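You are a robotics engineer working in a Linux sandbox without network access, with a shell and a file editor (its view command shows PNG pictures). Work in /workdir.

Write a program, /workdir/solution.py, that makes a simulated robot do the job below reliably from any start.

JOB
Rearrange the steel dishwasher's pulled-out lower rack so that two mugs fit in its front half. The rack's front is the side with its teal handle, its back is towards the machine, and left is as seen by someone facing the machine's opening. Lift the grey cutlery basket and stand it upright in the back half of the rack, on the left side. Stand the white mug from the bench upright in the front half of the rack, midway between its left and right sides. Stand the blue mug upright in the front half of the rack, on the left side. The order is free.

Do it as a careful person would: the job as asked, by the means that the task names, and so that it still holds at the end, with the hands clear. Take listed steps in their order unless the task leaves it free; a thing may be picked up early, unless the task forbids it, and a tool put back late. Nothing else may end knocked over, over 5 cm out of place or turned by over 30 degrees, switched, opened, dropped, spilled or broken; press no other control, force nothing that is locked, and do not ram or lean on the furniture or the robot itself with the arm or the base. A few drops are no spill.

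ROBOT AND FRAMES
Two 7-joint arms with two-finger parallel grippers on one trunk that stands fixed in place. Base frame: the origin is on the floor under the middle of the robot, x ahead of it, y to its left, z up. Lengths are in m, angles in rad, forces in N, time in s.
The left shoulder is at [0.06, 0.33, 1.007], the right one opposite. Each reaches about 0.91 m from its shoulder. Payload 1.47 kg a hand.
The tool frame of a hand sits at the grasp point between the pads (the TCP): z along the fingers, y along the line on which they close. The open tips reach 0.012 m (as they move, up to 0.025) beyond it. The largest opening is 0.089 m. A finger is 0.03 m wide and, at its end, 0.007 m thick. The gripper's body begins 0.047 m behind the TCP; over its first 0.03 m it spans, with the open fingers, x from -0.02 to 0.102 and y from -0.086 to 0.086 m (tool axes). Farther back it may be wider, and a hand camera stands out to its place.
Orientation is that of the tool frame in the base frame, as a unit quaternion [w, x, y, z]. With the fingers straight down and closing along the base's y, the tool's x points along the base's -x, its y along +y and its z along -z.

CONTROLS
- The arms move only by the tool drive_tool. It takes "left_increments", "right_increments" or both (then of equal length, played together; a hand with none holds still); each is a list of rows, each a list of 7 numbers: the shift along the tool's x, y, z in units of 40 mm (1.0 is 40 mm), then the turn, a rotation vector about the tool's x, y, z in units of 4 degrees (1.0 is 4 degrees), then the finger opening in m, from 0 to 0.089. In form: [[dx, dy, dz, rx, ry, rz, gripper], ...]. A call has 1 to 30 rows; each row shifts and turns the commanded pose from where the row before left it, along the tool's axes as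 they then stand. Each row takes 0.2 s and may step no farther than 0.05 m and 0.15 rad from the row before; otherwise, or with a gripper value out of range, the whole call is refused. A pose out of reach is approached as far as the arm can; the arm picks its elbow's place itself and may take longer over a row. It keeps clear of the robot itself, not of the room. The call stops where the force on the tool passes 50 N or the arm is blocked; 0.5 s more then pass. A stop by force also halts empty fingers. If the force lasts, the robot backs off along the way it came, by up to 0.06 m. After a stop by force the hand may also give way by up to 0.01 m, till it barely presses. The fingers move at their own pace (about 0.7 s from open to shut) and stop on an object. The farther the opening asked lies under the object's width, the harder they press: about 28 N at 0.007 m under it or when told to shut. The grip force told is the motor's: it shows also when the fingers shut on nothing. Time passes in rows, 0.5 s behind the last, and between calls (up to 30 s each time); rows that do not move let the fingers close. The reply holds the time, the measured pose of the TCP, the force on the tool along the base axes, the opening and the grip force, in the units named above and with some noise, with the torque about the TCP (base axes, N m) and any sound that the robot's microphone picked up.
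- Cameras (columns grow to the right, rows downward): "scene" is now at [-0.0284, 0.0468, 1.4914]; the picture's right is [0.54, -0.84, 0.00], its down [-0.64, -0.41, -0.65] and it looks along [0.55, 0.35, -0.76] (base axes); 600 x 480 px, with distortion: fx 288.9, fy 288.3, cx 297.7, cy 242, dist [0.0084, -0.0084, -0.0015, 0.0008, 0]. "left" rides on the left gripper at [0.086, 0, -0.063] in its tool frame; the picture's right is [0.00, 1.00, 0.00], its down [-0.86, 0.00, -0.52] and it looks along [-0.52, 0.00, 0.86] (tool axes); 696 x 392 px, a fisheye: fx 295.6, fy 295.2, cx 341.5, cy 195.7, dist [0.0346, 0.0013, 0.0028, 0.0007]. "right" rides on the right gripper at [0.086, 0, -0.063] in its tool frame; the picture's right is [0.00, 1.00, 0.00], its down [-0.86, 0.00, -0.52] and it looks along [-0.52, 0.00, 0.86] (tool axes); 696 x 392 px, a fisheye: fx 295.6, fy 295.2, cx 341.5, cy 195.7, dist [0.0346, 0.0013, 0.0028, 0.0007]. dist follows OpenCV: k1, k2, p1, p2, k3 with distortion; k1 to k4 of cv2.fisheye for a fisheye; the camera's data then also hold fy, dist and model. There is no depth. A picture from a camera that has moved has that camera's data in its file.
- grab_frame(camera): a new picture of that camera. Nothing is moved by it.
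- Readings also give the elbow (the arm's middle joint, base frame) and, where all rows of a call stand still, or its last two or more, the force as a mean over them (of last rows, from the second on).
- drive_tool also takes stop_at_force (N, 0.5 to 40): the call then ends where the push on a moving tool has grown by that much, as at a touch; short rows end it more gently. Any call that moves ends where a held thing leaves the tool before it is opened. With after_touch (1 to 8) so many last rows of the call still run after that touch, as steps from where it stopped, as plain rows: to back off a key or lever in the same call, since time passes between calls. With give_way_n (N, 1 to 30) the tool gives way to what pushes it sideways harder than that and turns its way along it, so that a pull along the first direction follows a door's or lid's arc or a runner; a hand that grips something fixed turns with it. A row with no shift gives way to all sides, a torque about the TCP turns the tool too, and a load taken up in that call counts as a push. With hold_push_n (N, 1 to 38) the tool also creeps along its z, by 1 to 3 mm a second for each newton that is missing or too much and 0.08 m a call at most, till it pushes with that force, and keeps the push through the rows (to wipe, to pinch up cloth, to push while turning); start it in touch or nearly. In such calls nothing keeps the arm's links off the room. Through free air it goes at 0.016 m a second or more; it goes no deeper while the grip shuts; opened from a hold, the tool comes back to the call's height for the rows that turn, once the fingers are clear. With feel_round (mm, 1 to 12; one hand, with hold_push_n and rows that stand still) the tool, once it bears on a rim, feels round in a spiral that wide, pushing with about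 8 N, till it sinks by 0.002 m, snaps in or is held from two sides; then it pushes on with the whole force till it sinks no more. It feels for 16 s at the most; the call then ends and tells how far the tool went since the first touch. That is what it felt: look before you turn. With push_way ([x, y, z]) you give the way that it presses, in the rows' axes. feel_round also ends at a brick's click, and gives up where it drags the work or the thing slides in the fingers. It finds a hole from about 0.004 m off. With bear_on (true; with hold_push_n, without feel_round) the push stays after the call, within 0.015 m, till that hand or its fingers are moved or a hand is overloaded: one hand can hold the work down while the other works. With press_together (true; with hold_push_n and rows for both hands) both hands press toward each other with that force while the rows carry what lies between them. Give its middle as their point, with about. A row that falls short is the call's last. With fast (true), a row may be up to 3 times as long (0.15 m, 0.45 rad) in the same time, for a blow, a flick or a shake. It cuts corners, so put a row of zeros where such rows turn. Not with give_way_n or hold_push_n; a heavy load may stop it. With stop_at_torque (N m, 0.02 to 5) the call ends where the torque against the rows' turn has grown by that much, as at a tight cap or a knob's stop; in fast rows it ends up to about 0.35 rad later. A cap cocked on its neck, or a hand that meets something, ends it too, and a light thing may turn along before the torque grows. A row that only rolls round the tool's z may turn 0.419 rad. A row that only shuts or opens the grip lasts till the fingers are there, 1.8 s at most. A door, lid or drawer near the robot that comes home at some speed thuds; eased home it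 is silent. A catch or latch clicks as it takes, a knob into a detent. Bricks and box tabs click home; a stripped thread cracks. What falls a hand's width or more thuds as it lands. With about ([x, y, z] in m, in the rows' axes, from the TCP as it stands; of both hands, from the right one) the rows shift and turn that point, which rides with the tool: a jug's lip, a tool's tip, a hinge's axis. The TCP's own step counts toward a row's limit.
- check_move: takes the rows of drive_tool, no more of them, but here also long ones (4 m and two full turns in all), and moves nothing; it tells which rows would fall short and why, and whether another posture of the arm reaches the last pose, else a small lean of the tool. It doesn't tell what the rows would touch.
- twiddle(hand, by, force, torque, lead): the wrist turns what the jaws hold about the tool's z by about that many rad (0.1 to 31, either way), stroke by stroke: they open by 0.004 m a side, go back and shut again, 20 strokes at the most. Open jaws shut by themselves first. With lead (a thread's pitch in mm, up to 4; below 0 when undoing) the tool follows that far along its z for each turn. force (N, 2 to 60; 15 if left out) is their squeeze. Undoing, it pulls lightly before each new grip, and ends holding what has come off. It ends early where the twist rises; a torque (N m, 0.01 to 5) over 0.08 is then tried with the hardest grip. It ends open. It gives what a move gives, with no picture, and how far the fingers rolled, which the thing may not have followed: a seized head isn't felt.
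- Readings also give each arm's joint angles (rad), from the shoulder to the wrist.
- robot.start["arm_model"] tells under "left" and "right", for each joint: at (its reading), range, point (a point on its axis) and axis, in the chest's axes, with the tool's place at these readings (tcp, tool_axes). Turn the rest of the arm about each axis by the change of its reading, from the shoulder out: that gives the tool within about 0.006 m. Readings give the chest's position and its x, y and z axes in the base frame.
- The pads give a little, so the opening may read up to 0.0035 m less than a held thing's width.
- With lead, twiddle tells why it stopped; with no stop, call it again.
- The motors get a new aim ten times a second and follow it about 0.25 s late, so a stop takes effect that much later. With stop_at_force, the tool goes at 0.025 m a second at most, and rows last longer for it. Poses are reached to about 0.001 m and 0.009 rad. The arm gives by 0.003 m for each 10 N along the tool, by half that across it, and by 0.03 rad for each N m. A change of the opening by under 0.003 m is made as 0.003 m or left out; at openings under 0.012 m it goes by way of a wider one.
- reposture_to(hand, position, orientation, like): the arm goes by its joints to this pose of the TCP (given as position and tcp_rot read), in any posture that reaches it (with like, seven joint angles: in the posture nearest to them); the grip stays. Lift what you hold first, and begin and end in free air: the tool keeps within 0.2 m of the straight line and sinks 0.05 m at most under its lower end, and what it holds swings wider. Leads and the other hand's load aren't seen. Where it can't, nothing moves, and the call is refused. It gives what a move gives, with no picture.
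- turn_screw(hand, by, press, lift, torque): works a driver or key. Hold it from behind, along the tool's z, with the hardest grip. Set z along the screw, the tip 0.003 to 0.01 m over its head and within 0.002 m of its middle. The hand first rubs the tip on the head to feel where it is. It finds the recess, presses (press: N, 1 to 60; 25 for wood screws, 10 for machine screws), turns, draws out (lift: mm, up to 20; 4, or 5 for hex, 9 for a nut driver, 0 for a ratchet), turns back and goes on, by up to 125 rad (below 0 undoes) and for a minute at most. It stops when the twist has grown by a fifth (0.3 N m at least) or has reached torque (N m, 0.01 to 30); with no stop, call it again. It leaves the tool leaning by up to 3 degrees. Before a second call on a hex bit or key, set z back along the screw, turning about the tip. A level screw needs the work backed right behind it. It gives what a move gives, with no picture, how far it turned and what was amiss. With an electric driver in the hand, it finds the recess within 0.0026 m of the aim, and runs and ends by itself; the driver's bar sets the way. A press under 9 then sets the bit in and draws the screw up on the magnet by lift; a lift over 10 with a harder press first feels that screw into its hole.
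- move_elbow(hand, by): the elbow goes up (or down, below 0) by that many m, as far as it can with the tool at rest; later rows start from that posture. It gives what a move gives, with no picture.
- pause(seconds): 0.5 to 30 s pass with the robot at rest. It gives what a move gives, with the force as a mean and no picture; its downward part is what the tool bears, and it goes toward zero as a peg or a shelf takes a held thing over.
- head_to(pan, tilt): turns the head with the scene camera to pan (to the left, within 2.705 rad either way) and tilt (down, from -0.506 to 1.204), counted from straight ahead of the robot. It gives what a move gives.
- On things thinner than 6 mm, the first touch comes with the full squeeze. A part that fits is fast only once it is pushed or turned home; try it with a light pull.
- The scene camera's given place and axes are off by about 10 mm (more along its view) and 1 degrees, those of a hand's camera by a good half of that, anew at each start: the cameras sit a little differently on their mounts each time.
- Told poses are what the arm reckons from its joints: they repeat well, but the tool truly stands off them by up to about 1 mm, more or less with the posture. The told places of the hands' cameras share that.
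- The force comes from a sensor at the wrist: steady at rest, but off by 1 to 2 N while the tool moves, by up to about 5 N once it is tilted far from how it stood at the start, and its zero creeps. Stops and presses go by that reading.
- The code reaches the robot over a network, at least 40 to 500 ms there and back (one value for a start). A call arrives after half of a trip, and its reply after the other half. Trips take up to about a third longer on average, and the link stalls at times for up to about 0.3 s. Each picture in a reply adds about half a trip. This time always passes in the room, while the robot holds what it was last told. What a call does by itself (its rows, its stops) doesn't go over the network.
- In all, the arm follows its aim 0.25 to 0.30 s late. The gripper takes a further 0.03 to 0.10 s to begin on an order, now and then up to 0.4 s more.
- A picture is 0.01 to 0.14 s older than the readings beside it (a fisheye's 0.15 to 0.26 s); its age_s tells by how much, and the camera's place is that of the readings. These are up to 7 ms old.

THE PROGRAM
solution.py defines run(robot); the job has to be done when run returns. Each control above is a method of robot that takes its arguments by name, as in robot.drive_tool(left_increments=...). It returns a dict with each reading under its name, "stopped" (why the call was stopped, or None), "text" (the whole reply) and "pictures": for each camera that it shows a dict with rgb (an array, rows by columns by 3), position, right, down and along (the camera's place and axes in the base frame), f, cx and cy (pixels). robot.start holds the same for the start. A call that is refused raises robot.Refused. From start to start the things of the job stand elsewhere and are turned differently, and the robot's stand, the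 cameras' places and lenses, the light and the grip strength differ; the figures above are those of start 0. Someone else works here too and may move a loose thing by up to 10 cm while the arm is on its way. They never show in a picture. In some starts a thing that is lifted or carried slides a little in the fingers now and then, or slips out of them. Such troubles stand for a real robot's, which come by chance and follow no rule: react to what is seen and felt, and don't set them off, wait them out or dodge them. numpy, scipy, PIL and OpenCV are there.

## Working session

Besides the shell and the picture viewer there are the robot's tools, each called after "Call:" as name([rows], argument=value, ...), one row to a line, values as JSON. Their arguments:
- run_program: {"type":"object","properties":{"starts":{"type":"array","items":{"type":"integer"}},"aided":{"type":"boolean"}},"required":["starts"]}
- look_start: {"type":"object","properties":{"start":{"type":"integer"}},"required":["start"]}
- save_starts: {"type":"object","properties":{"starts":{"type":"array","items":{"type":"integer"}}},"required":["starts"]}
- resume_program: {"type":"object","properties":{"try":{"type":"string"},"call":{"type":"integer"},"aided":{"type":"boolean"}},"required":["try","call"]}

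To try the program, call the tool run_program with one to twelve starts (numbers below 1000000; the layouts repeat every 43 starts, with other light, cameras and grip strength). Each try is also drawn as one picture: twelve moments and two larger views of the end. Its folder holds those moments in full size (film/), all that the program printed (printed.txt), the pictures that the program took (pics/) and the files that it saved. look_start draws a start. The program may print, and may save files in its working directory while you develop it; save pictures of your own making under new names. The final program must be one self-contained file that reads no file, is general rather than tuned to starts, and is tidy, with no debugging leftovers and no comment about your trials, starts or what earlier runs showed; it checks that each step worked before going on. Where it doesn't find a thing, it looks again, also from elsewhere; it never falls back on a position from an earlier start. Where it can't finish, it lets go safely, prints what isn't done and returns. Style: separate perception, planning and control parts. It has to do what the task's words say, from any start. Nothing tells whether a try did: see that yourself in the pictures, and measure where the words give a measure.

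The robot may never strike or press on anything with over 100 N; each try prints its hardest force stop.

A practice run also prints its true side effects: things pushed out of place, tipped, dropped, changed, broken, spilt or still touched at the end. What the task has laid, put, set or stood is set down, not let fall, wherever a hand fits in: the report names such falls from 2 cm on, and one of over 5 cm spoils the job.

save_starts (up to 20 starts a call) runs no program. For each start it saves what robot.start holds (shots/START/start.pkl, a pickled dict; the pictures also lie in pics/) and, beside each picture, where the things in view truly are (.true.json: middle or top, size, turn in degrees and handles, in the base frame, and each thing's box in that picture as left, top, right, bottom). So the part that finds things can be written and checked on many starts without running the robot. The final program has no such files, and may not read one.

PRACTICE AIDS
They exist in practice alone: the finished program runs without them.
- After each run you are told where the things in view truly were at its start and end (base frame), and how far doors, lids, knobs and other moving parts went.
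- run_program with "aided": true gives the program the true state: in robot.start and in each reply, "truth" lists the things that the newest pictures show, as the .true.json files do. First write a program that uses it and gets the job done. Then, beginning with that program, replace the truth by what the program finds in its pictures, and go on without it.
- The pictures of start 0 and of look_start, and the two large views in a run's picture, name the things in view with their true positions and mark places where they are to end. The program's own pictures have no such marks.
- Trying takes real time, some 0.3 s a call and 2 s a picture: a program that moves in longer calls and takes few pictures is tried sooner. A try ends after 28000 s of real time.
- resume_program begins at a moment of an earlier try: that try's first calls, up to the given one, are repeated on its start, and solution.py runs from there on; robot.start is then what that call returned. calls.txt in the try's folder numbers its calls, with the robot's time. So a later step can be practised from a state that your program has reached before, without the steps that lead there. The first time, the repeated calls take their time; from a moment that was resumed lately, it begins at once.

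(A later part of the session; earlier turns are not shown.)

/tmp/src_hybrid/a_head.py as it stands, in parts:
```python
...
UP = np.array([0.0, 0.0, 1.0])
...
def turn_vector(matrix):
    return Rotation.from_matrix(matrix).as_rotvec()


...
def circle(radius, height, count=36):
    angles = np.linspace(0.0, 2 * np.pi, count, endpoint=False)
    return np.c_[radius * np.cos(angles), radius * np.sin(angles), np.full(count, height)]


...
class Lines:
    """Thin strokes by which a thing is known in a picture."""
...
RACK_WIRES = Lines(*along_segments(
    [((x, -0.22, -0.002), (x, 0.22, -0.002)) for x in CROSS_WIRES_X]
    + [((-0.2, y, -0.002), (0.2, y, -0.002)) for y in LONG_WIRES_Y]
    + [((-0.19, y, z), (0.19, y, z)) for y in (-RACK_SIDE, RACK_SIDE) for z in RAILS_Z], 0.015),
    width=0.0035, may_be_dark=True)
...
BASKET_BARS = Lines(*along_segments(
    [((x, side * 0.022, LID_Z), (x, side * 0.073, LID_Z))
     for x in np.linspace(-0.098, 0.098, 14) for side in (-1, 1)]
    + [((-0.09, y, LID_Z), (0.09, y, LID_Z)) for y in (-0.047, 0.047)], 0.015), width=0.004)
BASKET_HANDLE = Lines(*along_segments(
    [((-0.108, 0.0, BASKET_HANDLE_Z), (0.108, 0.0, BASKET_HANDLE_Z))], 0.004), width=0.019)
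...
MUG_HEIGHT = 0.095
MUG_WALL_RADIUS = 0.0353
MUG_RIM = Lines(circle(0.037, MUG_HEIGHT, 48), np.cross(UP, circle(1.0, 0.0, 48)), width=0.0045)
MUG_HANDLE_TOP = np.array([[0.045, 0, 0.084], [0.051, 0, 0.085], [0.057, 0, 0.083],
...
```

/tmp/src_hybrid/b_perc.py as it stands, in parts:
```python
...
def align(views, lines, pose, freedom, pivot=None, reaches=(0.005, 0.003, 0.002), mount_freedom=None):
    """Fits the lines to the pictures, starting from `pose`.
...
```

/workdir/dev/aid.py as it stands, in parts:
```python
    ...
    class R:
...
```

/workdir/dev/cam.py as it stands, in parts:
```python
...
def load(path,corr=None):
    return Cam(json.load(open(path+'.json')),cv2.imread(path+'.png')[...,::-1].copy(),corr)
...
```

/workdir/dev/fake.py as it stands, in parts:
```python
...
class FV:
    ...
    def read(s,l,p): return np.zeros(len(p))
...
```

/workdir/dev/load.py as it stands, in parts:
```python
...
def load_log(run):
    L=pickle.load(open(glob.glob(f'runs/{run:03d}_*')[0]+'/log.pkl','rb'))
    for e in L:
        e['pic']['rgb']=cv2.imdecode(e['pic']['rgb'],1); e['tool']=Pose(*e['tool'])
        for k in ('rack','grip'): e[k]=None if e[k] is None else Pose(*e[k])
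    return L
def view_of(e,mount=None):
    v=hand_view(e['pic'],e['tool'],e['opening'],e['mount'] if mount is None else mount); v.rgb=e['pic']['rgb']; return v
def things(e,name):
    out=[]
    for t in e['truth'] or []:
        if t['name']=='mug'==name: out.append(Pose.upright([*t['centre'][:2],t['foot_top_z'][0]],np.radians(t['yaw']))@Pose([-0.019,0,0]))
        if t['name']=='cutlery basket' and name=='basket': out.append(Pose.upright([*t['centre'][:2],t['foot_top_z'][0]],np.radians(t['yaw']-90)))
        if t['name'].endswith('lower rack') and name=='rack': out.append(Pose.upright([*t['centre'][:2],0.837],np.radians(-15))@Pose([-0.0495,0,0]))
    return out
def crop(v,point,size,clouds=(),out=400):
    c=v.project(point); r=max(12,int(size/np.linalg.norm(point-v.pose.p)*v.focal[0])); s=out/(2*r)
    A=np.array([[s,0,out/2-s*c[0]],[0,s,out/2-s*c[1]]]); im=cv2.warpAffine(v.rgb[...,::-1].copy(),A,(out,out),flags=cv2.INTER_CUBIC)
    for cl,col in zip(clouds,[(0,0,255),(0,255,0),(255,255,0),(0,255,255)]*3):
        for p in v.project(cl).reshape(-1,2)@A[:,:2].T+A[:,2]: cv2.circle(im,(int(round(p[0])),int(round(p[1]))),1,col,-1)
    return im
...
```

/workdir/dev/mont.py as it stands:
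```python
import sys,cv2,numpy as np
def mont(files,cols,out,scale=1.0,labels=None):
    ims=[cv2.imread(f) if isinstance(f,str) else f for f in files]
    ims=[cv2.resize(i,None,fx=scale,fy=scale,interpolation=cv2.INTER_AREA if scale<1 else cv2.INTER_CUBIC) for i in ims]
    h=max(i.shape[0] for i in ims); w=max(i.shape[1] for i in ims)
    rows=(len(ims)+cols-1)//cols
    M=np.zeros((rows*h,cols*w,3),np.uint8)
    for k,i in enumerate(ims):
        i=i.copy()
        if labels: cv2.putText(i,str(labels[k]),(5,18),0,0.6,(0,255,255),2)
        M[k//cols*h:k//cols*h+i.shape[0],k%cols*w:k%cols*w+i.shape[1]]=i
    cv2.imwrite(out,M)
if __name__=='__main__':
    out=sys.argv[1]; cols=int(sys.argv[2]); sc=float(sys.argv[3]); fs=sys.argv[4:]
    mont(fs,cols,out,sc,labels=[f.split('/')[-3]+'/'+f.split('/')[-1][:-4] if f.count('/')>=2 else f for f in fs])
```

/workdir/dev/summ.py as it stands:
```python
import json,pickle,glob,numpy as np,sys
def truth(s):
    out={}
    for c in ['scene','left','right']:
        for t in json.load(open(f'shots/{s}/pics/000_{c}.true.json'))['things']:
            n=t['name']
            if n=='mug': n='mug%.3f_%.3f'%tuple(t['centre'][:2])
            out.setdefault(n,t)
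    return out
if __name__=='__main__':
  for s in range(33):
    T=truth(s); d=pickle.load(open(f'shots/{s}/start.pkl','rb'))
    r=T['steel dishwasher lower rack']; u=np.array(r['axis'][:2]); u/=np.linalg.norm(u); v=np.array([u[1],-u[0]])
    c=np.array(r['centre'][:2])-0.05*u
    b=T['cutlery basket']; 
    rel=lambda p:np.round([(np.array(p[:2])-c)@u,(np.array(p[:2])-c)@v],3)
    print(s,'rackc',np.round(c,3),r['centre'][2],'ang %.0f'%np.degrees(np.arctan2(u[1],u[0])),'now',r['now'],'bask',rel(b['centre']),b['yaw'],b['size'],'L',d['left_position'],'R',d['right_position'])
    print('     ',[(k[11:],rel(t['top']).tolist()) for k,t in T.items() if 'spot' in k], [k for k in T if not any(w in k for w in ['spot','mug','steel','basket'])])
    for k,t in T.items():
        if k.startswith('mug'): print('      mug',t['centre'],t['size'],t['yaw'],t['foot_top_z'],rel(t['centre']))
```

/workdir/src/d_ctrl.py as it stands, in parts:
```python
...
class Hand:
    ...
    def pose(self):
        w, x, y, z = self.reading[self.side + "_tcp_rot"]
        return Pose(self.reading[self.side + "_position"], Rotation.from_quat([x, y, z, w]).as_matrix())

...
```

```bash
cd /workdir && sed 's/np.float64//g' runs/014*/printed.txt | cut -c1-200 | head -220; ls runs/014*
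```

```text
DBG spot 0.65 0.92
LOOK 0 find_rack<g<run 25.1 q [-1.431, -0.319, 0.623, 1.777, 0.187, 1.628, -1.082] w 0.0889
LOOK 1 find_rack<g<run 29.8 q [-1.389, -0.255, 0.621, 1.731, 0.148, 1.62, 0.534] w 0.0889
LOOK 2 find_rack<g<run 29.8 q [-1.389, -0.255, 0.621, 1.731, 0.148, 1.62, 0.534] w 0.0889
LOOK 3 find_rack<g<run 43.3 q [-0.182, 0.522, -0.691, 0.92, -0.03, 1.976, 2.044] w 0.0889
DBG survey [(0.62), (0.45), (0.46)]
ERR survey rack [ 0.7 -1.5  0. ] yaw -0.2 tilt 0.0 None
mount [ 0.003   0.003   0.0007  0.0062 -0.0058  0.0013]
LOOK 4 locate_basket<g<move_basket 46.2 q [-0.182, 0.452, -0.7, 0.988, -0.037, 1.953, 2.012] w 0.0889
DBG basket [(0.33), (0.37), (0.33)] 0.65 0.69 [-0.0128 -0.0046 -0.0006]
LOOK 5 locate_basket<g<move_basket 54.6 q [-0.171, -0.009, -0.326, 1.494, -0.257, 1.904, 2.321] w 0.0889
DBG basket [(1.0), (1.0), (1.0)] 0.41 1.0 [ 0.008   0.0053 -0.003 ]
ERR locate basket [ 4.6 -0.6 -3. ] yaw -90.4 tilt 0.9 0
LOOK 6 confirm<g<take 69.7 q [-0.286, 0.457, -0.763, 1.213, 0.164, 1.642, 1.876] w 0.0598
DBG confirm 0.84 0.88 [ 0.0001 -0.0038  0.    ]
ERR confirm basket [ 3.7 -4.3 -3. ] yaw -90.2 tilt 0.9 0
LOOK 7 confirm<g<take 73.5 q [-0.23, 0.421, -0.764, 1.412, 0.143, 1.482, 1.897] w 0.0598
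DBG confirm 0.53 0.72 [ 0.0005 -0.0008  0.    ]
ERR confirm basket [ 4.  -5.2 -3. ] yaw -90.3 tilt 0.9 0
LOOK 8 review_hold<g<move_basket 78.3 q [-0.021, 0.106, -0.761, 1.492, -0.058, 1.658, 2.089] w 0.0185
DBG held [(0.92), (0.92), (0.46), (0.91), (0.41)] 0.62
DBG track 0.67 0.2 [0.0002 0.     0.    ]
ERR held basket [ 1.3 -0.9  1.5] yaw -90.5 tilt 0.3 0
GRIP [-0.0002  0.0003  0.1963] 171.4
LOOK 9 review_hold<g<lower 94.3 q [-2.018, -0.641, 0.607, 2.047, 0.201, 1.621, 1.386] w 0.0185
DBG held [(0.92), (0.92), (0.43), (0.9), (0.92)] 0.62
DBG track 0.61 0.37 [0.0002 0.     0.    ]
ERR held basket [ 2.7 -1.2  2. ] yaw -90.3 tilt 0.1 0
GRIP [-0.0005  0.0004  0.1964] 171.3
LOOK 10 review_hold<g<lower 99.9 q [-1.974, -0.681, 0.66, 2.313, 0.248, 1.393, 1.405] w 0.0185
DBG held [(0.92), (0.92), (0.39), (0.9), (0.27)] 0.62
DBG track 0.62 0.39 [0.0004 0.     0.    ]
ERR held basket [ 1.5 -0.2  1.1] yaw -90.4 tilt 0.4 0
GRIP [-0.0003  0.0004  0.1962] 171.6
DBG lowered True [-0.0007  0.0008  0.0011] 0.4
LOOK 11 check_basket<check<run 114.5 q [-0.843, -0.068, 0.316, 1.669, -0.422, 1.95, 2.267] w 0.0595
DBG basket [(0.93), (0.99), (0.87)] 0.9 1.0 [-0.0235  0.0068 -0.001 ]
LOOK 12 locate_mug<move_mug 127.7 q [0.737, 0.106, -0.023, 1.491, -0.305, 1.808, 2.255] w 0.0595
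DBG rim [0.429 0.294 0.71 ] 0.84 0.65 1.0 0.0
DBG rim [ 0.501 -0.     0.71 ] 0.56 0.79 0.79 0.7
DBG rim [0.566 0.186 0.71 ] 0.22 0.42 1.0 0.0
DBG rim [0.569 0.178 0.71 ] 0.17 0.4 1.0 0.0
DBG rim [ 0.441 -0.154  0.71 ] 0.15 0.12 1.0 0.0
DBG rim [ 0.452 -0.143  0.71 ] 0.15 0.1 1.0 0.0
LOOK 13 inspect_mug<g 132.9 q [0.553, -0.061, -0.152, 1.962, -0.298, 1.524, 2.377] w 0.0595
DBG rim [0.426 0.293 0.71 ] 0.84 0.5 1.0 nan
ERR inspect mug None
LOOK 14 locate_mug<move_mug 136.3 q [0.538, 0.119, -0.133, 1.473, -0.284, 1.82, 2.29] w 0.0595
DBG rim [0.427 0.292 0.71 ] 0.89 0.6 1.0 nan
DBG rim [ 0.501 -0.001  0.71 ] 0.8 0.85 1.0 0.74
DBG rim [0.275 0.064 0.71 ] 0.22 0.23 1.0 0.0
DBG rim [0.567 0.186 0.71 ] 0.21 0.48 0.88 0.0
DBG rim [0.563 0.177 0.71 ] 0.21 0.4 1.0 0.0
DBG rim [0.276 0.412 0.71 ] 0.2 0.25 0.75 0.0
LOOK 15 inspect_mug<g 139.9 q [0.524, -0.065, -0.119, 1.969, -0.295, 1.525, 2.386] w 0.0595
DBG rim [0.426 0.292 0.71 ] 0.83 0.46 1.0 nan
ERR inspect mug None
LOOK 16 locate_mug<move_mug 147.5 q [1.007, 0.162, 0.047, 1.445, -0.382, 1.677, 1.918] w 0.0595
DBG rim [ 0.503 -0.     0.71 ] 0.78 0.79 1.0 nan
DBG rim [0.428 0.294 0.71 ] 0.45 1.0 0.5 0.0
DBG rim [0.264 0.327 0.71 ] 0.21 0.21 1.0 0.0
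DBG rim [ 0.278 -0.003  0.71 ] 0.2 0.29 0.88 0.0
DBG rim [ 0.258 -0.003  0.71 ] 0.19 0.36 0.75 0.0
DBG rim [0.567 0.183 0.71 ] 0.18 0.93 0.29 0.0
LOOK 17 inspect_mug<g 154.0 q [0.904, 0.401, -0.014, 1.395, -0.367, 1.497, 1.99] w 0.0595
DBG rim [ 0.502 -0.     0.71 ] 0.84 0.79 1.0 nan
DBG handle white 0.04 164.0
ERR inspect mug None
LOOK 18 locate_mug<move_mug 162.3 q [0.621, -0.15, 0.016, 1.763, -0.225, 1.859, 2.529] w 0.0595
DBG rim [0.428 0.293 0.71 ] 0.77 0.62 1.0 nan
DBG rim [ 0.501 -0.002  0.71 ] 0.58 0.78 0.83 0.74
DBG rim [ 0.53  -0.127  0.71 ] 0.18 0.24 0.6 0.0
DBG rim [ 0.438 -0.139  0.71 ] 0.16 0.16 0.77 0.0
DBG rim [0.238 0.143 0.71 ] 0.16 0.31 1.0 0.0
DBG rim [ 0.454 -0.128  0.71 ] 0.15 0.12 0.85 0.0
LOOK 19 inspect_mug<g 167.4 q [0.445, 0.056, -0.129, 1.819, -0.204, 1.613, 2.615] w 0.0595
DBG rim [0.427 0.293 0.71 ] 0.85 0.48 1.0 nan
ERR inspect mug None
white: it was not found
LOOK 20 inspect_mug<g 178.7 q [0.028, 0.288, -0.593, 1.314, -0.227, 1.513, 1.384] w 0.0595
ERR inspect mug None
LOOK 21 locate_mug<move_mug 195.1 q [0.747, -0.157, 0.038, 1.82, -0.384, 1.583, 1.847] w 0.0595
DBG rim [0.427 0.293 0.71 ] 0.83 0.65 1.0 0.0
DBG rim [ 0.502 -0.     0.71 ] 0.46 0.9 0.62 0.71
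DBG rim [0.268 0.382 0.71 ] 0.23 0.21 1.0 0.0
DBG rim [0.567 0.186 0.71 ] 0.22 0.38 1.0 0.0
DBG rim [0.272 0.095 0.71 ] 0.21 0.61 0.58 0.0
LOOK 22 inspect_mug<g 200.1 q [0.525, -0.136, -0.082, 2.049, -0.339, 1.473, 2.267] w 0.0595
DBG rim [0.427 0.291 0.71 ] 0.84 0.46 1.0 nan
ERR inspect mug None
LOOK 23 inspect_mug<g 209.5 q [1.141, -0.161, -0.019, 2.059, -0.232, 1.574, 2.559] w 0.0595
ERR inspect mug None
LOOK 24 locate_mug<move_mug 215.8 q [0.382, 0.199, -0.002, 1.361, -0.258, 1.897, 2.433] w 0.0595
DBG rim [0.428 0.294 0.71 ] 0.85 0.62 1.0 nan
DBG rim [ 0.501 -0.001  0.71 ] 0.46 0.96 0.52 0.72
DBG rim [0.569 0.184 0.71 ] 0.27 0.48 1.0 0.0
DBG rim [0.273 0.407 0.71 ] 0.22 0.36 0.58 0.0
DBG rim [0.274 0.064 0.71 ] 0.21 0.27 1.0 0.0
DBG rim [0.563 0.177 0.71 ] 0.2 0.4 1.0 0.0
LOOK 25 inspect_mug<g 219.5 q [0.367, 0.0, -0.005, 1.888, -0.251, 1.573, 2.496] w 0.0595
DBG rim [0.427 0.291 0.71 ] 0.83 0.48 1.0 nan
ERR inspect mug None
LOOK 26 locate_mug<move_mug 227.7 q [1.007, 0.164, 0.051, 1.442, -0.384, 1.681, 1.915] w 0.0595
DBG rim [ 0.502 -0.001  0.71 ] 0.73 0.83 1.0 nan
DBG rim [0.427 0.293 0.71 ] 0.45 1.0 0.5 0.0
DBG rim [0.566 0.182 0.71 ] 0.21 1.0 0.29 0.0
DBG rim [0.263 0.323 0.71 ] 0.21 0.17 1.0 0.0
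DBG rim [ 0.257 -0.006  0.71 ] 0.19 0.57 0.73 0.0
DBG rim [ 0.278 -0.005  0.71 ] 0.18 0.32 0.85 0.0
LOOK 27 inspect_mug<g 232.7 q [0.906, 0.403, -0.012, 1.391, -0.37, 1.504, 1.995] w 0.0595
DBG rim [ 0.502 -0.001  0.71 ] 0.85 0.75 1.0 nan
DBG handle white 0.04 164.0
ERR inspect mug None
LOOK 28 locate_mug<move_mug 241.3 q [0.606, -0.147, 0.028, 1.759, -0.222, 1.859, 2.522] w 0.0595
DBG rim [0.428 0.293 0.71 ] 0.81 0.67 1.0 nan
DBG rim [ 0.501 -0.002  0.71 ] 0.6 0.8 0.83 0.75
DBG rim [ 0.529 -0.126  0.71 ] 0.17 0.23 0.62 0.0
DBG rim [ 0.433 -0.144  0.71 ] 0.16 0.16 0.77 0.0
DBG rim [0.557 0.18  0.71 ] 0.16 0.41 0.77 0.0
DBG rim [0.239 0.138 0.71 ] 0.15 0.31 1.0 0.0
LOOK 29 inspect_mug<g 246.7 q [0.431, 0.052, -0.115, 1.822, -0.202, 1.613, 2.608] w 0.0595
DBG rim [0.427 0.292 0.71 ] 0.84 0.5 1.0 nan
ERR inspect mug None
white: it was not found
LOOK 30 inspect_mug<g 258.3 q [0.042, 0.283, -0.604, 1.323, -0.234, 1.506, 1.391] w 0.0595
ERR inspect mug None
LOOK 31 locate_mug<move_mug 275.5 q [0.754, -0.159, 0.024, 1.82, -0.379, 1.581, 1.84] w 0.0595
DBG rim [0.429 0.294 0.71 ] 0.83 0.62 1.0 0.0
DBG rim [ 0.501 -0.     0.71 ] 0.46 0.79 0.6 0.71
DBG rim [0.267 0.383 0.71 ] 0.27 0.25 1.0 0.0
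DBG rim [0.272 0.096 0.71 ] 0.19 0.64 0.58 0.0
DBG rim [0.283 0.576 0.71 ] 0.19 0.5 0.38 0.0
DBG rim [0.566 0.186 0.71 ] 0.19 0.38 1.0 0.0
LOOK 32 inspect_mug<g 282.2 q [0.532, -0.129, -0.094, 2.044, -0.339, 1.475, 2.257] w 0.0595
DBG rim [0.427 0.291 0.71 ] 0.81 0.44 1.0 nan
ERR inspect mug None
LOOK 33 locate_mug<move_mug 285.7 q [0.517, 0.044, -0.07, 1.573, -0.325, 1.761, 2.166] w 0.0595
DBG rim [0.427 0.293 0.71 ] 0.87 0.58 1.0 nan
DBG rim [ 0.501 -0.001  0.71 ] 0.78 0.75 1.0 0.73
DBG rim [0.567 0.186 0.71 ] 0.31 0.5 0.83 0.0
DBG rim [0.562 0.177 0.71 ] 0.29 0.46 0.85 0.0
DBG rim [0.274 0.063 0.71 ] 0.23 0.38 0.6 0.0
DBG rim [0.276 0.409 0.71 ] 0.2 0.27 1.0 0.0
LOOK 34 inspect_mug<g 289.3 q [0.499, -0.131, -0.059, 2.046, -0.335, 1.477, 2.257] w 0.0595
DBG rim [0.426 0.292 0.71 ] 0.82 0.48 1.0 nan
ERR inspect mug None
LOOK 35 locate_mug<move_mug 296.8 q [1.021, 0.164, 0.035, 1.443, -0.384, 1.679, 1.915] w 0.0595
DBG rim [ 0.502 -0.001  0.71 ] 0.78 0.81 1.0 nan
DBG rim [0.427 0.293 0.71 ] 0.48 0.96 0.54 0.0
DBG rim [0.567 0.183 0.71 ] 0.21 1.0 0.33 0.0
DBG rim [0.263 0.324 0.71 ] 0.21 0.17 1.0 0.0
DBG rim [ 0.258 -0.005  0.71 ] 0.2 0.5 0.75 0.0
LOOK 36 inspect_mug<g 303.0 q [0.918, 0.405, -0.026, 1.389, -0.365, 1.504, 1.991] w 0.0595
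DBG rim [ 0.502 -0.     0.71 ] 0.88 0.77 1.0 nan
DBG handle white 0.05 162.0
ERR inspect mug None
LOOK 37 inspect_mug<g 313.5 q [0.412, -0.134, 0.023, 2.051, -0.325, 1.466, 2.255] w 0.0595
DBG rim [0.427 0.292 0.71 ] 0.87 0.4 1.0 nan
ERR inspect mug None
LOOK 38 locate_mug<move_mug 319.3 q [0.607, -0.145, 0.03, 1.761, -0.225, 1.859, 2.525] w 0.0595
DBG rim [0.429 0.293 0.71 ] 0.78 0.67 1.0 nan
DBG rim [ 0.501 -0.001  0.71 ] 0.54 0.84 0.79 0.74
DBG rim [0.239 0.139 0.71 ] 0.2 0.27 1.0 0.0
DBG rim [ 0.528 -0.125  0.71 ] 0.17 0.2 0.62 0.0
DBG rim [ 0.426 -0.151  0.71 ] 0.16 0.18 0.71 0.0
DBG rim [ 0.44  -0.137  0.71 ] 0.16 0.16 0.77 0.0
LOOK 39 inspect_mug<g 323.8 q [0.433, 0.059, -0.115, 1.815, -0.202, 1.616, 2.611] w 0.0595
DBG rim [0.427 0.291 0.71 ] 0.82 0.48 1.0 nan
ERR inspect mug None
white: it was not found
LOOK 40 inspect_mug<g 335.8 q [0.031, 0.283, -0.593, 1.321, -0.234, 1.508, 1.389] w 0.0595
ERR inspect mug None
LOOK 41 locate_mug<move_mug 352.2 q [0.747, -0.159, 0.035, 1.82, -0.384, 1.581, 1.843] w 0.0595
DBG rim [0.426 0.293 0.71 ] 0.8 0.65 1.0 0.0
DBG rim [ 0.501 -0.001  0.71 ] 0.4 0.83 0.6 0.71
DBG rim [0.267 0.382 0.71 ] 0.24 0.21 1.0 0.0
DBG rim [0.271 0.094 0.71 ] 0.21 0.62 0.54 0.0
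DBG rim [0.565 0.186 0.71 ] 0.2 0.33 1.0 0.0
DBG rim [0.282 0.575 0.71 ] 0.17 0.55 0.42 0.0
LOOK 42 inspect_mug<g 357.3 q [0.525, -0.134, -0.084, 2.049, -0.337, 1.475, 2.262] w 0.0595
DBG rim [0.426 0.293 0.71 ] 0.8 0.5 1.0 nan
ERR inspect mug None
LOOK 43 inspect_mug<g 365.5 q [1.054, -0.161, 0.063, 2.059, -0.222, 1.569, 2.546] w 0.0595
ERR inspect mug None
LOOK 44 locate_mug<move_mug 372.5 q [0.398, 0.194, -0.019, 1.367, -0.253, 1.89, 2.431] w 0.0595
DBG rim [0.427 0.292 0.71 ] 0.88 0.67 1.0 nan
DBG rim [ 0.502 -0.001  0.71 ] 0.41 1.0 0.52 0.72
DBG rim [0.57  0.184 0.71 ] 0.27 0.46 1.0 0.0
DBG rim [0.563 0.177 0.71 ] 0.21 0.4 1.0 0.0
DBG rim [0.275 0.063 0.71 ] 0.2 0.23 1.0 0.0
DBG rim [0.273 0.406 0.71 ] 0.19 0.32 0.58 0.0
LOOK 45 inspect_mug<g 377.0 q [0.384, 0.0, -0.019, 1.888, -0.25, 1.573, 2.501] w 0.0595
DBG rim [0.427 0.293 0.71 ] 0.82 0.46 1.0 nan
ERR inspect mug None
LOOK 46 locate_mug<move_mug 386.0 q [1.03, 0.161, 0.023, 1.447, -0.38, 1.674, 1.913] w 0.0595
DBG rim [ 0.502 -0.001  0.71 ] 0.82 0.9 1.0 nan
DBG rim [0.427 0.293 0.71 ] 0.47 1.0 0.5 0.0
DBG rim [0.263 0.322 0.71 ] 0.21 0.17 1.0 0.0
DBG rim [0.566 0.182 0.71 ] 0.2 0.93 0.29 0.0
DBG rim [ 0.257 -0.004  0.71 ] 0.19 0.56 0.75 0.0
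DBG rim [ 0.278 -0.004  0.71 ] 0.17 0.29 0.85 0.0
LOOK 47 inspect_mug<g 391.9 q [0.927, 0.4, -0.037, 1.398, -0.361, 1.497, 1.991] w 0.0595
DBG rim [ 0.501 -0.     0.71 ] 0.9 0.88 1.0 nan
DBG handle white 0.01 164.0
ERR inspect mug None
LOOK 48 locate_mug<move_mug 400.1 q [0.618, -0.15, 0.019, 1.763, -0.223, 1.859, 2.531] w 0.0595
DBG rim [0.429 0.293 0.71 ] 0.79 0.62 1.0 nan
DBG rim [ 0.501 -0.001  0.71 ] 0.62 0.82 0.83 0.75
DBG rim [ 0.528 -0.125  0.71 ] 0.19 0.23 0.62 0.0
DBG rim [0.238 0.147 0.71 ] 0.17 0.25 1.0 0.0
DBG rim [ 0.43  -0.146  0.71 ] 0.16 0.17 0.73 0.0
DBG rim [ 0.436 -0.14   0.71 ] 0.16 0.16 0.77 0.0
LOOK 49 inspect_mug<g 404.0 q [0.44, 0.059, -0.127, 1.813, -0.201, 1.616, 2.604] w 0.0595
DBG rim [0.427 0.293 0.71 ] 0.82 0.5 1.0 nan
ERR inspect mug None
white: it was not found
LOOK 50 inspect_mug<g 416.1 q [0.028, 0.284, -0.592, 1.316, -0.232, 1.511, 1.393] w 0.0595
ERR inspect mug None
LOOK 51 locate_mug<move_mug 433.5 q [0.744, -0.159, 0.035, 1.82, -0.382, 1.583, 1.847] w 0.0595
DBG rim [0.427 0.293 0.71 ] 0.84 0.67 1.0 0.0
calls.txt
film
film.png
log.pkl
pics
printed.txt
solution.py
```

View /workdir/v/a.png

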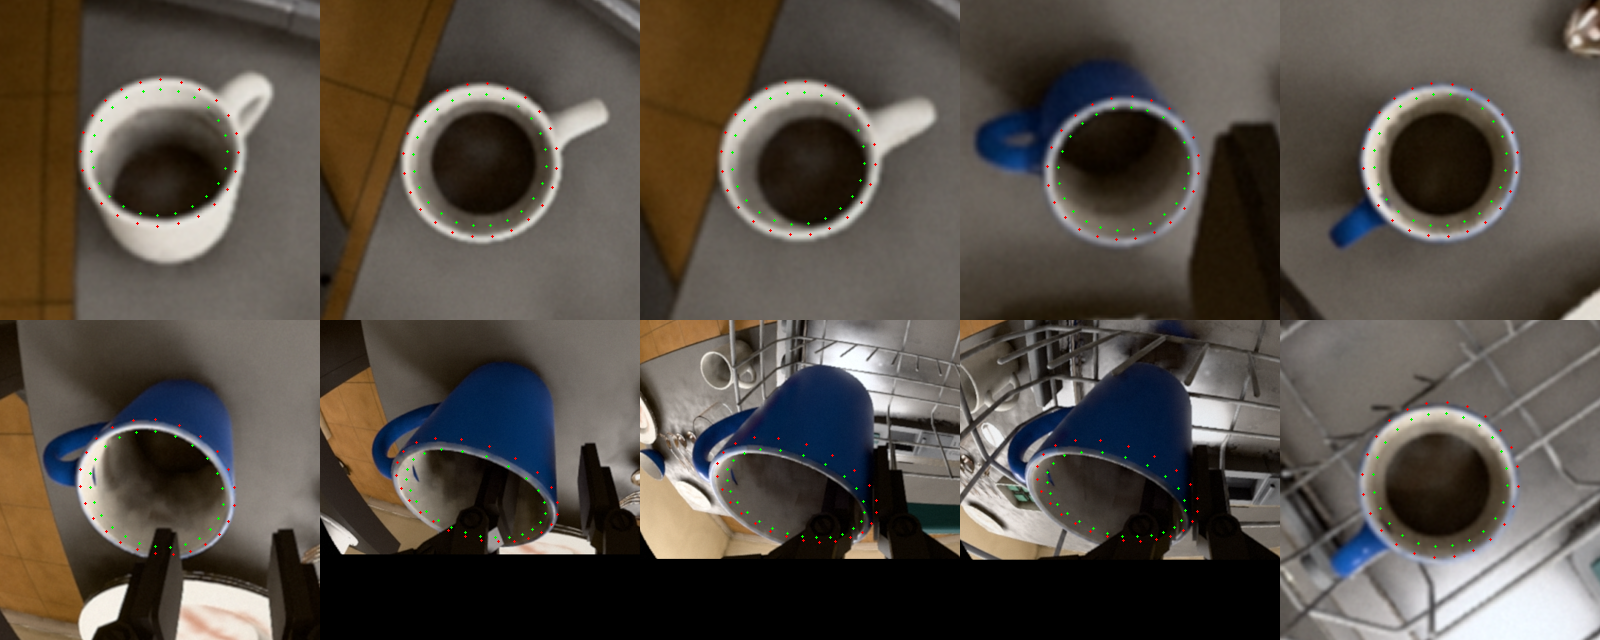

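View /workdir/start0/pics/000_scene.png

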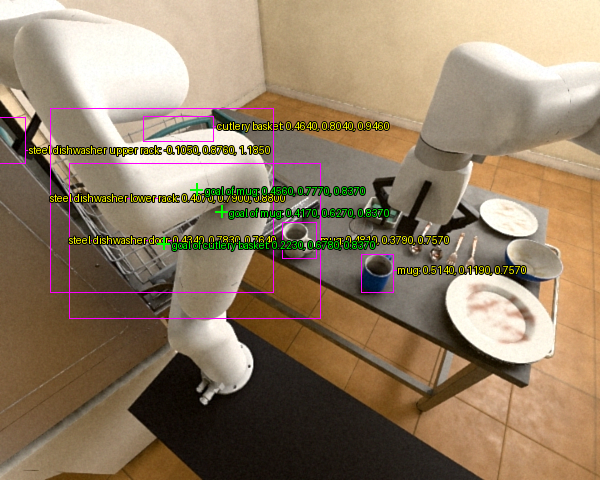

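```bash
cd /workdir && sed 's/np.float64//g' runs/014*/printed.txt | cut -c1-200 | tail -42
cat > dev/t16.py <<'EOF'
exec(open('dev/load.py').read())
L=load_log(14)
# joint fit: mount from rack wires in many views + blue rim radius/height
rack=things(L[0],'rack')[0]
rv=[view_of(L[i]) for i in (0,1,3,4,5,11,20,30,58)]
for i in (0,1,3,4,5,11,20,30,58): print(i,things(L[i],'rack')[0].p if things(L[i],'rack') else None)
f=align(rv,RACK_WIRES,rack,(0.01,0.01,0.01,0.01,0.01,0.03),reaches=(0.004,0.003,0.002,0.002),mount_freedom=(0.006,0.006,0.006,0.01,0.01,0.01))
print('all',f.support,(f.pose.p-rack.p),np.degrees(turn_vector(rack.R.T@f.pose.R)),f.mount)
print('used',L[5]['mount'])
f=align(rv,RACK_WIRES,rack,(0.01,0.01,0.0,0.0,0.0,0.03),reaches=(0.004,0.003,0.002,0.002),mount_freedom=(0.006,0.006,0.006,0.01,0.01,0.01))
print('level',f.support,(f.pose.p-rack.p),np.degrees(turn_vector(rack.R.T@f.pose.R)),f.mount)
mount=f.mount
for i in (52,53,54,55,56,57,58):
    e=L[i]; v=view_of(e,mount); ms=things(e,'mug'); m=min(ms,key=lambda m:np.linalg.norm((m.p-e['tool'].p)[:2]))
    for r in (0.035,0.036,0.037,0.038):
        rim=Lines(circle(r, MUG_HEIGHT, 48), np.cross(UP, circle(1.0, 0.0, 48)), width=0.003)
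        g=align([v],rim,m,(0.01,0.01,0.01,0,0,0),reaches=(0.005,0.003,0.002))
        print(i,e['tag'][:12],r,round(g.support,2),((g.pose.p-m.p)*1000).round(1))
EOF
python3 dev/t16.py | grep -v DBG
```

```text
DBG rim [0.427 0.293 0.71 ] 0.82 0.5 1.0 nan
ERR inspect mug None
white: it was not found
LOOK 50 inspect_mug<g 416.1 q [0.028, 0.284, -0.592, 1.316, -0.232, 1.511, 1.393] w 0.0595
ERR inspect mug None
LOOK 51 locate_mug<move_mug 433.5 q [0.744, -0.159, 0.035, 1.82, -0.382, 1.583, 1.847] w 0.0595
DBG rim [0.427 0.293 0.71 ] 0.84 0.67 1.0 0.0
DBG rim [ 0.501 -0.     0.71 ] 0.41 0.86 0.58 0.72
DBG rim [0.268 0.383 0.71 ] 0.24 0.25 1.0 0.0
DBG rim [0.272 0.096 0.71 ] 0.21 0.63 0.56 0.0
DBG rim [0.566 0.186 0.71 ] 0.21 0.4 1.0 0.0
LOOK 52 inspect_mug<g 439.6 q [0.892, 0.3, 0.016, 1.548, -0.401, 1.395, 1.873] w 0.0595
DBG rim [ 0.502 -0.     0.71 ] 0.85 0.83 1.0 nan
DBG handle blue 0.44 174.0
ERR inspect mug [-0.4 -2.   0. ] yaw -2.0 tilt 0.0 0
LOOK 53 confirm<g<take 452.4 q [0.618, 0.466, -0.017, 1.717, 0.009, 0.962, 2.238] w 0.0336
DBG confirm 0.62 0.83 [ 0.0009 -0.0008  0.    ]
ERR confirm mug [-1.2 -1.2  0. ] yaw -2.0 tilt 0.0 0
LOOK 54 confirm<g<take 456.9 q [0.618, 0.569, -0.019, 1.773, 0.014, 0.799, 2.234] w 0.0336
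DBG confirm 0.5 0.58 [-0.0016  0.0016  0.    ]
ERR confirm mug [ 0.1 -2.9  0. ] yaw -2.0 tilt 0.0 0
LOOK 55 review_hold<g<move_mug 478.5 q [-0.981, -0.093, 0.332, 1.805, 0.04, 1.428, 2.396] w 0.0077
DBG held [(0.95), (0.62), (0.39), (0.91), (0.91)] 0.46
DBG track 0.62 0.43 [-0.0007  0.      0.    ]
ERR held mug [-3.4 -0.5  6.4] yaw -4.3 tilt 1.3 1
GRIP [-0.0338 -0.0043  0.0825] 178.5
LOOK 56 review_hold<g<lower 481.2 q [-0.941, -0.038, 0.36, 1.937, 0.024, 1.223, 2.464] w 0.0077
DBG held [(0.91), (0.91), (0.33), (0.95), (0.91)] 0.46
DBG track 0.58 0.3 [0.0004 0.     0.    ]
ERR held mug [-3.5 -1.6  8. ] yaw -4.3 tilt 1.0 2
GRIP [-0.034  -0.0042  0.0828] 178.3
LOOK 57 review_hold<g<lower 487.4 q [-0.908, 0.054, 0.351, 2.114, -0.019, 0.946, 2.508] w 0.008
DBG held [(0.95), (0.95), (0.3), (0.95), (0.57)] 0.42
DBG track 0.48 0.2 [ 0.001 -0.     0.   ]
ERR held mug [3.  0.1 7.8] yaw -4.3 tilt 3.1 2
GRIP [-0.0334 -0.0068  0.0811] 178.6
DBG lowered True [0.0052 0.0033 0.0058] 3.1
LOOK 58 inspect_mug<g 502.4 q [0.059, 0.143, -0.286, 1.408, -0.323, 1.77, 2.004] w 0.0245
DBG rim [0.465 0.55  0.837] 0.82 0.79 1.0 nan
DBG handle blue 0.46 258.0
ERR inspect mug [ 1.  -3.3  0. ] yaw -2.0 tilt 0.0 0
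standing: ['basket', 'blue']
0 [0.3102 0.7528 0.837 ]
1 [0.3102 0.7528 0.837 ]
3 [0.3102 0.7528 0.837 ]
4 [0.3102 0.7528 0.837 ]
5 [0.3102 0.7528 0.837 ]
11 [0.3102 0.7528 0.837 ]
20 [0.3102 0.7528 0.837 ]
30 [0.3102 0.7528 0.837 ]
58 [0.3102 0.7528 0.837 ]
all 0.5965789473684211 [-0.     -0.0015 -0.0009] [-0.0025  0.1953  0.1328] [ 0.0032  0.0017  0.002   0.0053 -0.0046 -0.0049]
used [ 0.003   0.003   0.0007  0.0062 -0.0058  0.0013]
level 0.5947368421052631 [ 0.0002 -0.0015  0.    ] [0.     0.     0.0871] [ 0.003   0.0015  0.001   0.0042 -0.0043 -0.0042]
52 inspect_mug< 0.035 1.0 [-0.2 -1.3 22.8]
52 inspect_mug< 0.036 1.0 [-0.2 -1.1 15. ]
52 inspect_mug< 0.037 1.0 [-0.2 -1.   7.3]
52 inspect_mug< 0.038 1.0 [-0.2 -0.9 -0.4]
53 confirm<g<ta 0.035 1.0 [ 2.2  5.7 10.6]
53 confirm<g<ta 0.036 1.0 [1.3 3.5 7.4]
53 confirm<g<ta 0.037 1.0 [0.4 1.1 4.1]
53 confirm<g<ta 0.038 1.0 [-0.5 -1.1  0.7]
54 confirm<g<ta 0.035 0.83 [2.6 4.9 5.7]
54 confirm<g<ta 0.036 0.8 [1.7 3.  4.3]
54 confirm<g<ta 0.037 0.67 [0.8 0.3 3. ]
54 confirm<g<ta 0.038 0.73 [-0.  -2.   1.5]
55 review_hold< 0.035 0.91 [-4.7 -0.1  6.7]
55 review_hold< 0.036 0.96 [-2.6 -1.4  5.4]
55 review_hold< 0.037 0.92 [-0.6 -2.2  4.3]
55 review_hold< 0.038 0.92 [ 1.8 -3.9  2.6]
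56 review_hold< 0.035 0.5 [ 18.7 -21.7 -20.9]
56 review_hold< 0.036 1.0 [-4.5 -0.7  7.6]
56 review_hold< 0.037 1.0 [-2.4 -1.8  6.3]
56 review_hold< 0.038 1.0 [-0.5 -2.6  5.2]
57 review_hold< 0.035 0.5 [ 21.6 -26.1 -24.9]
57 review_hold< 0.036 0.96 [-5.1 -0.4  7.3]
57 review_hold< 0.037 0.96 [-2.4 -2.5  5.3]
57 review_hold< 0.038 0.96 [-0.6 -3.   4.5]
58 inspect_mug< 0.035 1.0 [ 0.7 -2.6 20.6]
58 inspect_mug< 0.036 1.0 [ 0.7 -2.5 12.9]
58 inspect_mug< 0.037 1.0 [ 0.6 -2.4  4.8]
58 inspect_mug< 0.038 1.0 [ 0.7 -2.4 -2.6]
```

```bash
cd /workdir && cat > dev/t17.py <<'EOF'
exec(open('dev/load.py').read())
L=load_log(14)
mount=np.array([ 0.003,   0.0015 , 0.001,   0.0042, -0.0043 ,-0.0042])
for r,w in ((0.037,0.0045),(0.038,0.0045),(0.038,0.003),(0.0383,0.003),(0.0385,0.0025)):
    rim=Lines(circle(r, MUG_HEIGHT, 48), np.cross(UP, circle(1.0, 0.0, 48)), width=w)
    res={'w':[],'b':[]}
    for i in list(range(12,55,2))+[13,53,19]:
        e=L[i]; v=view_of(e,mount)
        for m in things(e,'mug'):
            g=align([v],rim,m,(0.005,0.005,0.0,0,0,0),reaches=(0.005,0.003,0.002))
            if g.coverage>0.7: res['w' if m.p[1]>0.2 else 'b'].append([g.support,*((g.pose.p-m.p)*1000)[:2]])
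    for k,a in res.items():
        a=np.array(a); print(r,w,k,len(a),'min',a.min(0).round(2),'mean',a.mean(0).round(2),'max',a.max(0).round(2))
EOF
python3 dev/t17.py | grep -v DBG
```

```text
0.037 0.0045 w 14 min [ 0.48 -0.11 -1.75] mean [ 0.59  0.86 -0.47] max [0.69 2.55 0.36]
0.037 0.0045 b 12 min [ 0.75 -0.59 -2.03] mean [ 0.83  0.29 -1.35] max [ 0.9   1.05 -0.13]
0.038 0.0045 w 14 min [ 0.98  0.65 -0.99] mean [ 1.    1.3  -0.41] max [1.   1.97 0.39]
0.038 0.0045 b 12 min [ 0.85 -0.27 -2.02] mean [ 0.94  0.6  -1.3 ] max [ 1.    1.62 -0.68]
0.038 0.003 w 14 min [ 1.    0.29 -0.86] mean [ 1.    1.07 -0.21] max [1.   2.04 0.61]
0.038 0.003 b 12 min [ 0.87 -0.72 -2.23] mean [ 0.97  0.43 -1.39] max [ 1.    1.49 -0.62]
0.0383 0.003 w 14 min [ 0.85  0.34 -0.8 ] mean [ 0.97  1.12 -0.18] max [1.   2.08 0.54]
0.0383 0.003 b 12 min [ 0.62 -0.69 -2.13] mean [ 0.88  0.55 -1.33] max [ 1.    1.77 -0.73]
0.0385 0.0025 w 14 min [ 0.71  0.34 -0.76] mean [ 0.9   1.04 -0.2 ] max [1.   1.83 0.46]
0.0385 0.0025 b 12 min [ 0.52 -1.02 -2.39] mean [ 0.8   0.39 -1.44] max [ 1.    1.91 -0.82]
```

```bash
cd /workdir && sed -i 's/MUG_RIM = Lines(circle(0.037, MUG_HEIGHT, 48), np.cross(UP, circle(1.0, 0.0, 48)), width=0.0045)/MUG_RIM = Lines(circle(0.038, MUG_HEIGHT, 48), np.cross(UP, circle(1.0, 0.0, 48)), width=0.0035)/; s/^MUG_WALL_RADIUS = 0.0353/MUG_WALL_RADIUS = 0.0358/' src/a_head.py && cat > dev/t18.py <<'EOF'
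exec(open('dev/load.py').read())
L=load_log(14); ims=[]
mount=np.array([ 0.003,   0.0015 , 0.001,   0.0042, -0.0043 ,-0.0042])
for i in (3,4,5,6,7,11):
    e=L[i]; v=view_of(e,mount); b=things(e,'basket')[0]
    ims.append(crop(v,b([0,0,0.15]),0.15,[b(BASKET_BARS.points),b(BASKET_HANDLE.points)],out=520))
mont(ims,3,'v/a.png')
EOF
python3 dev/t18.py
```

```text
(no output)
```

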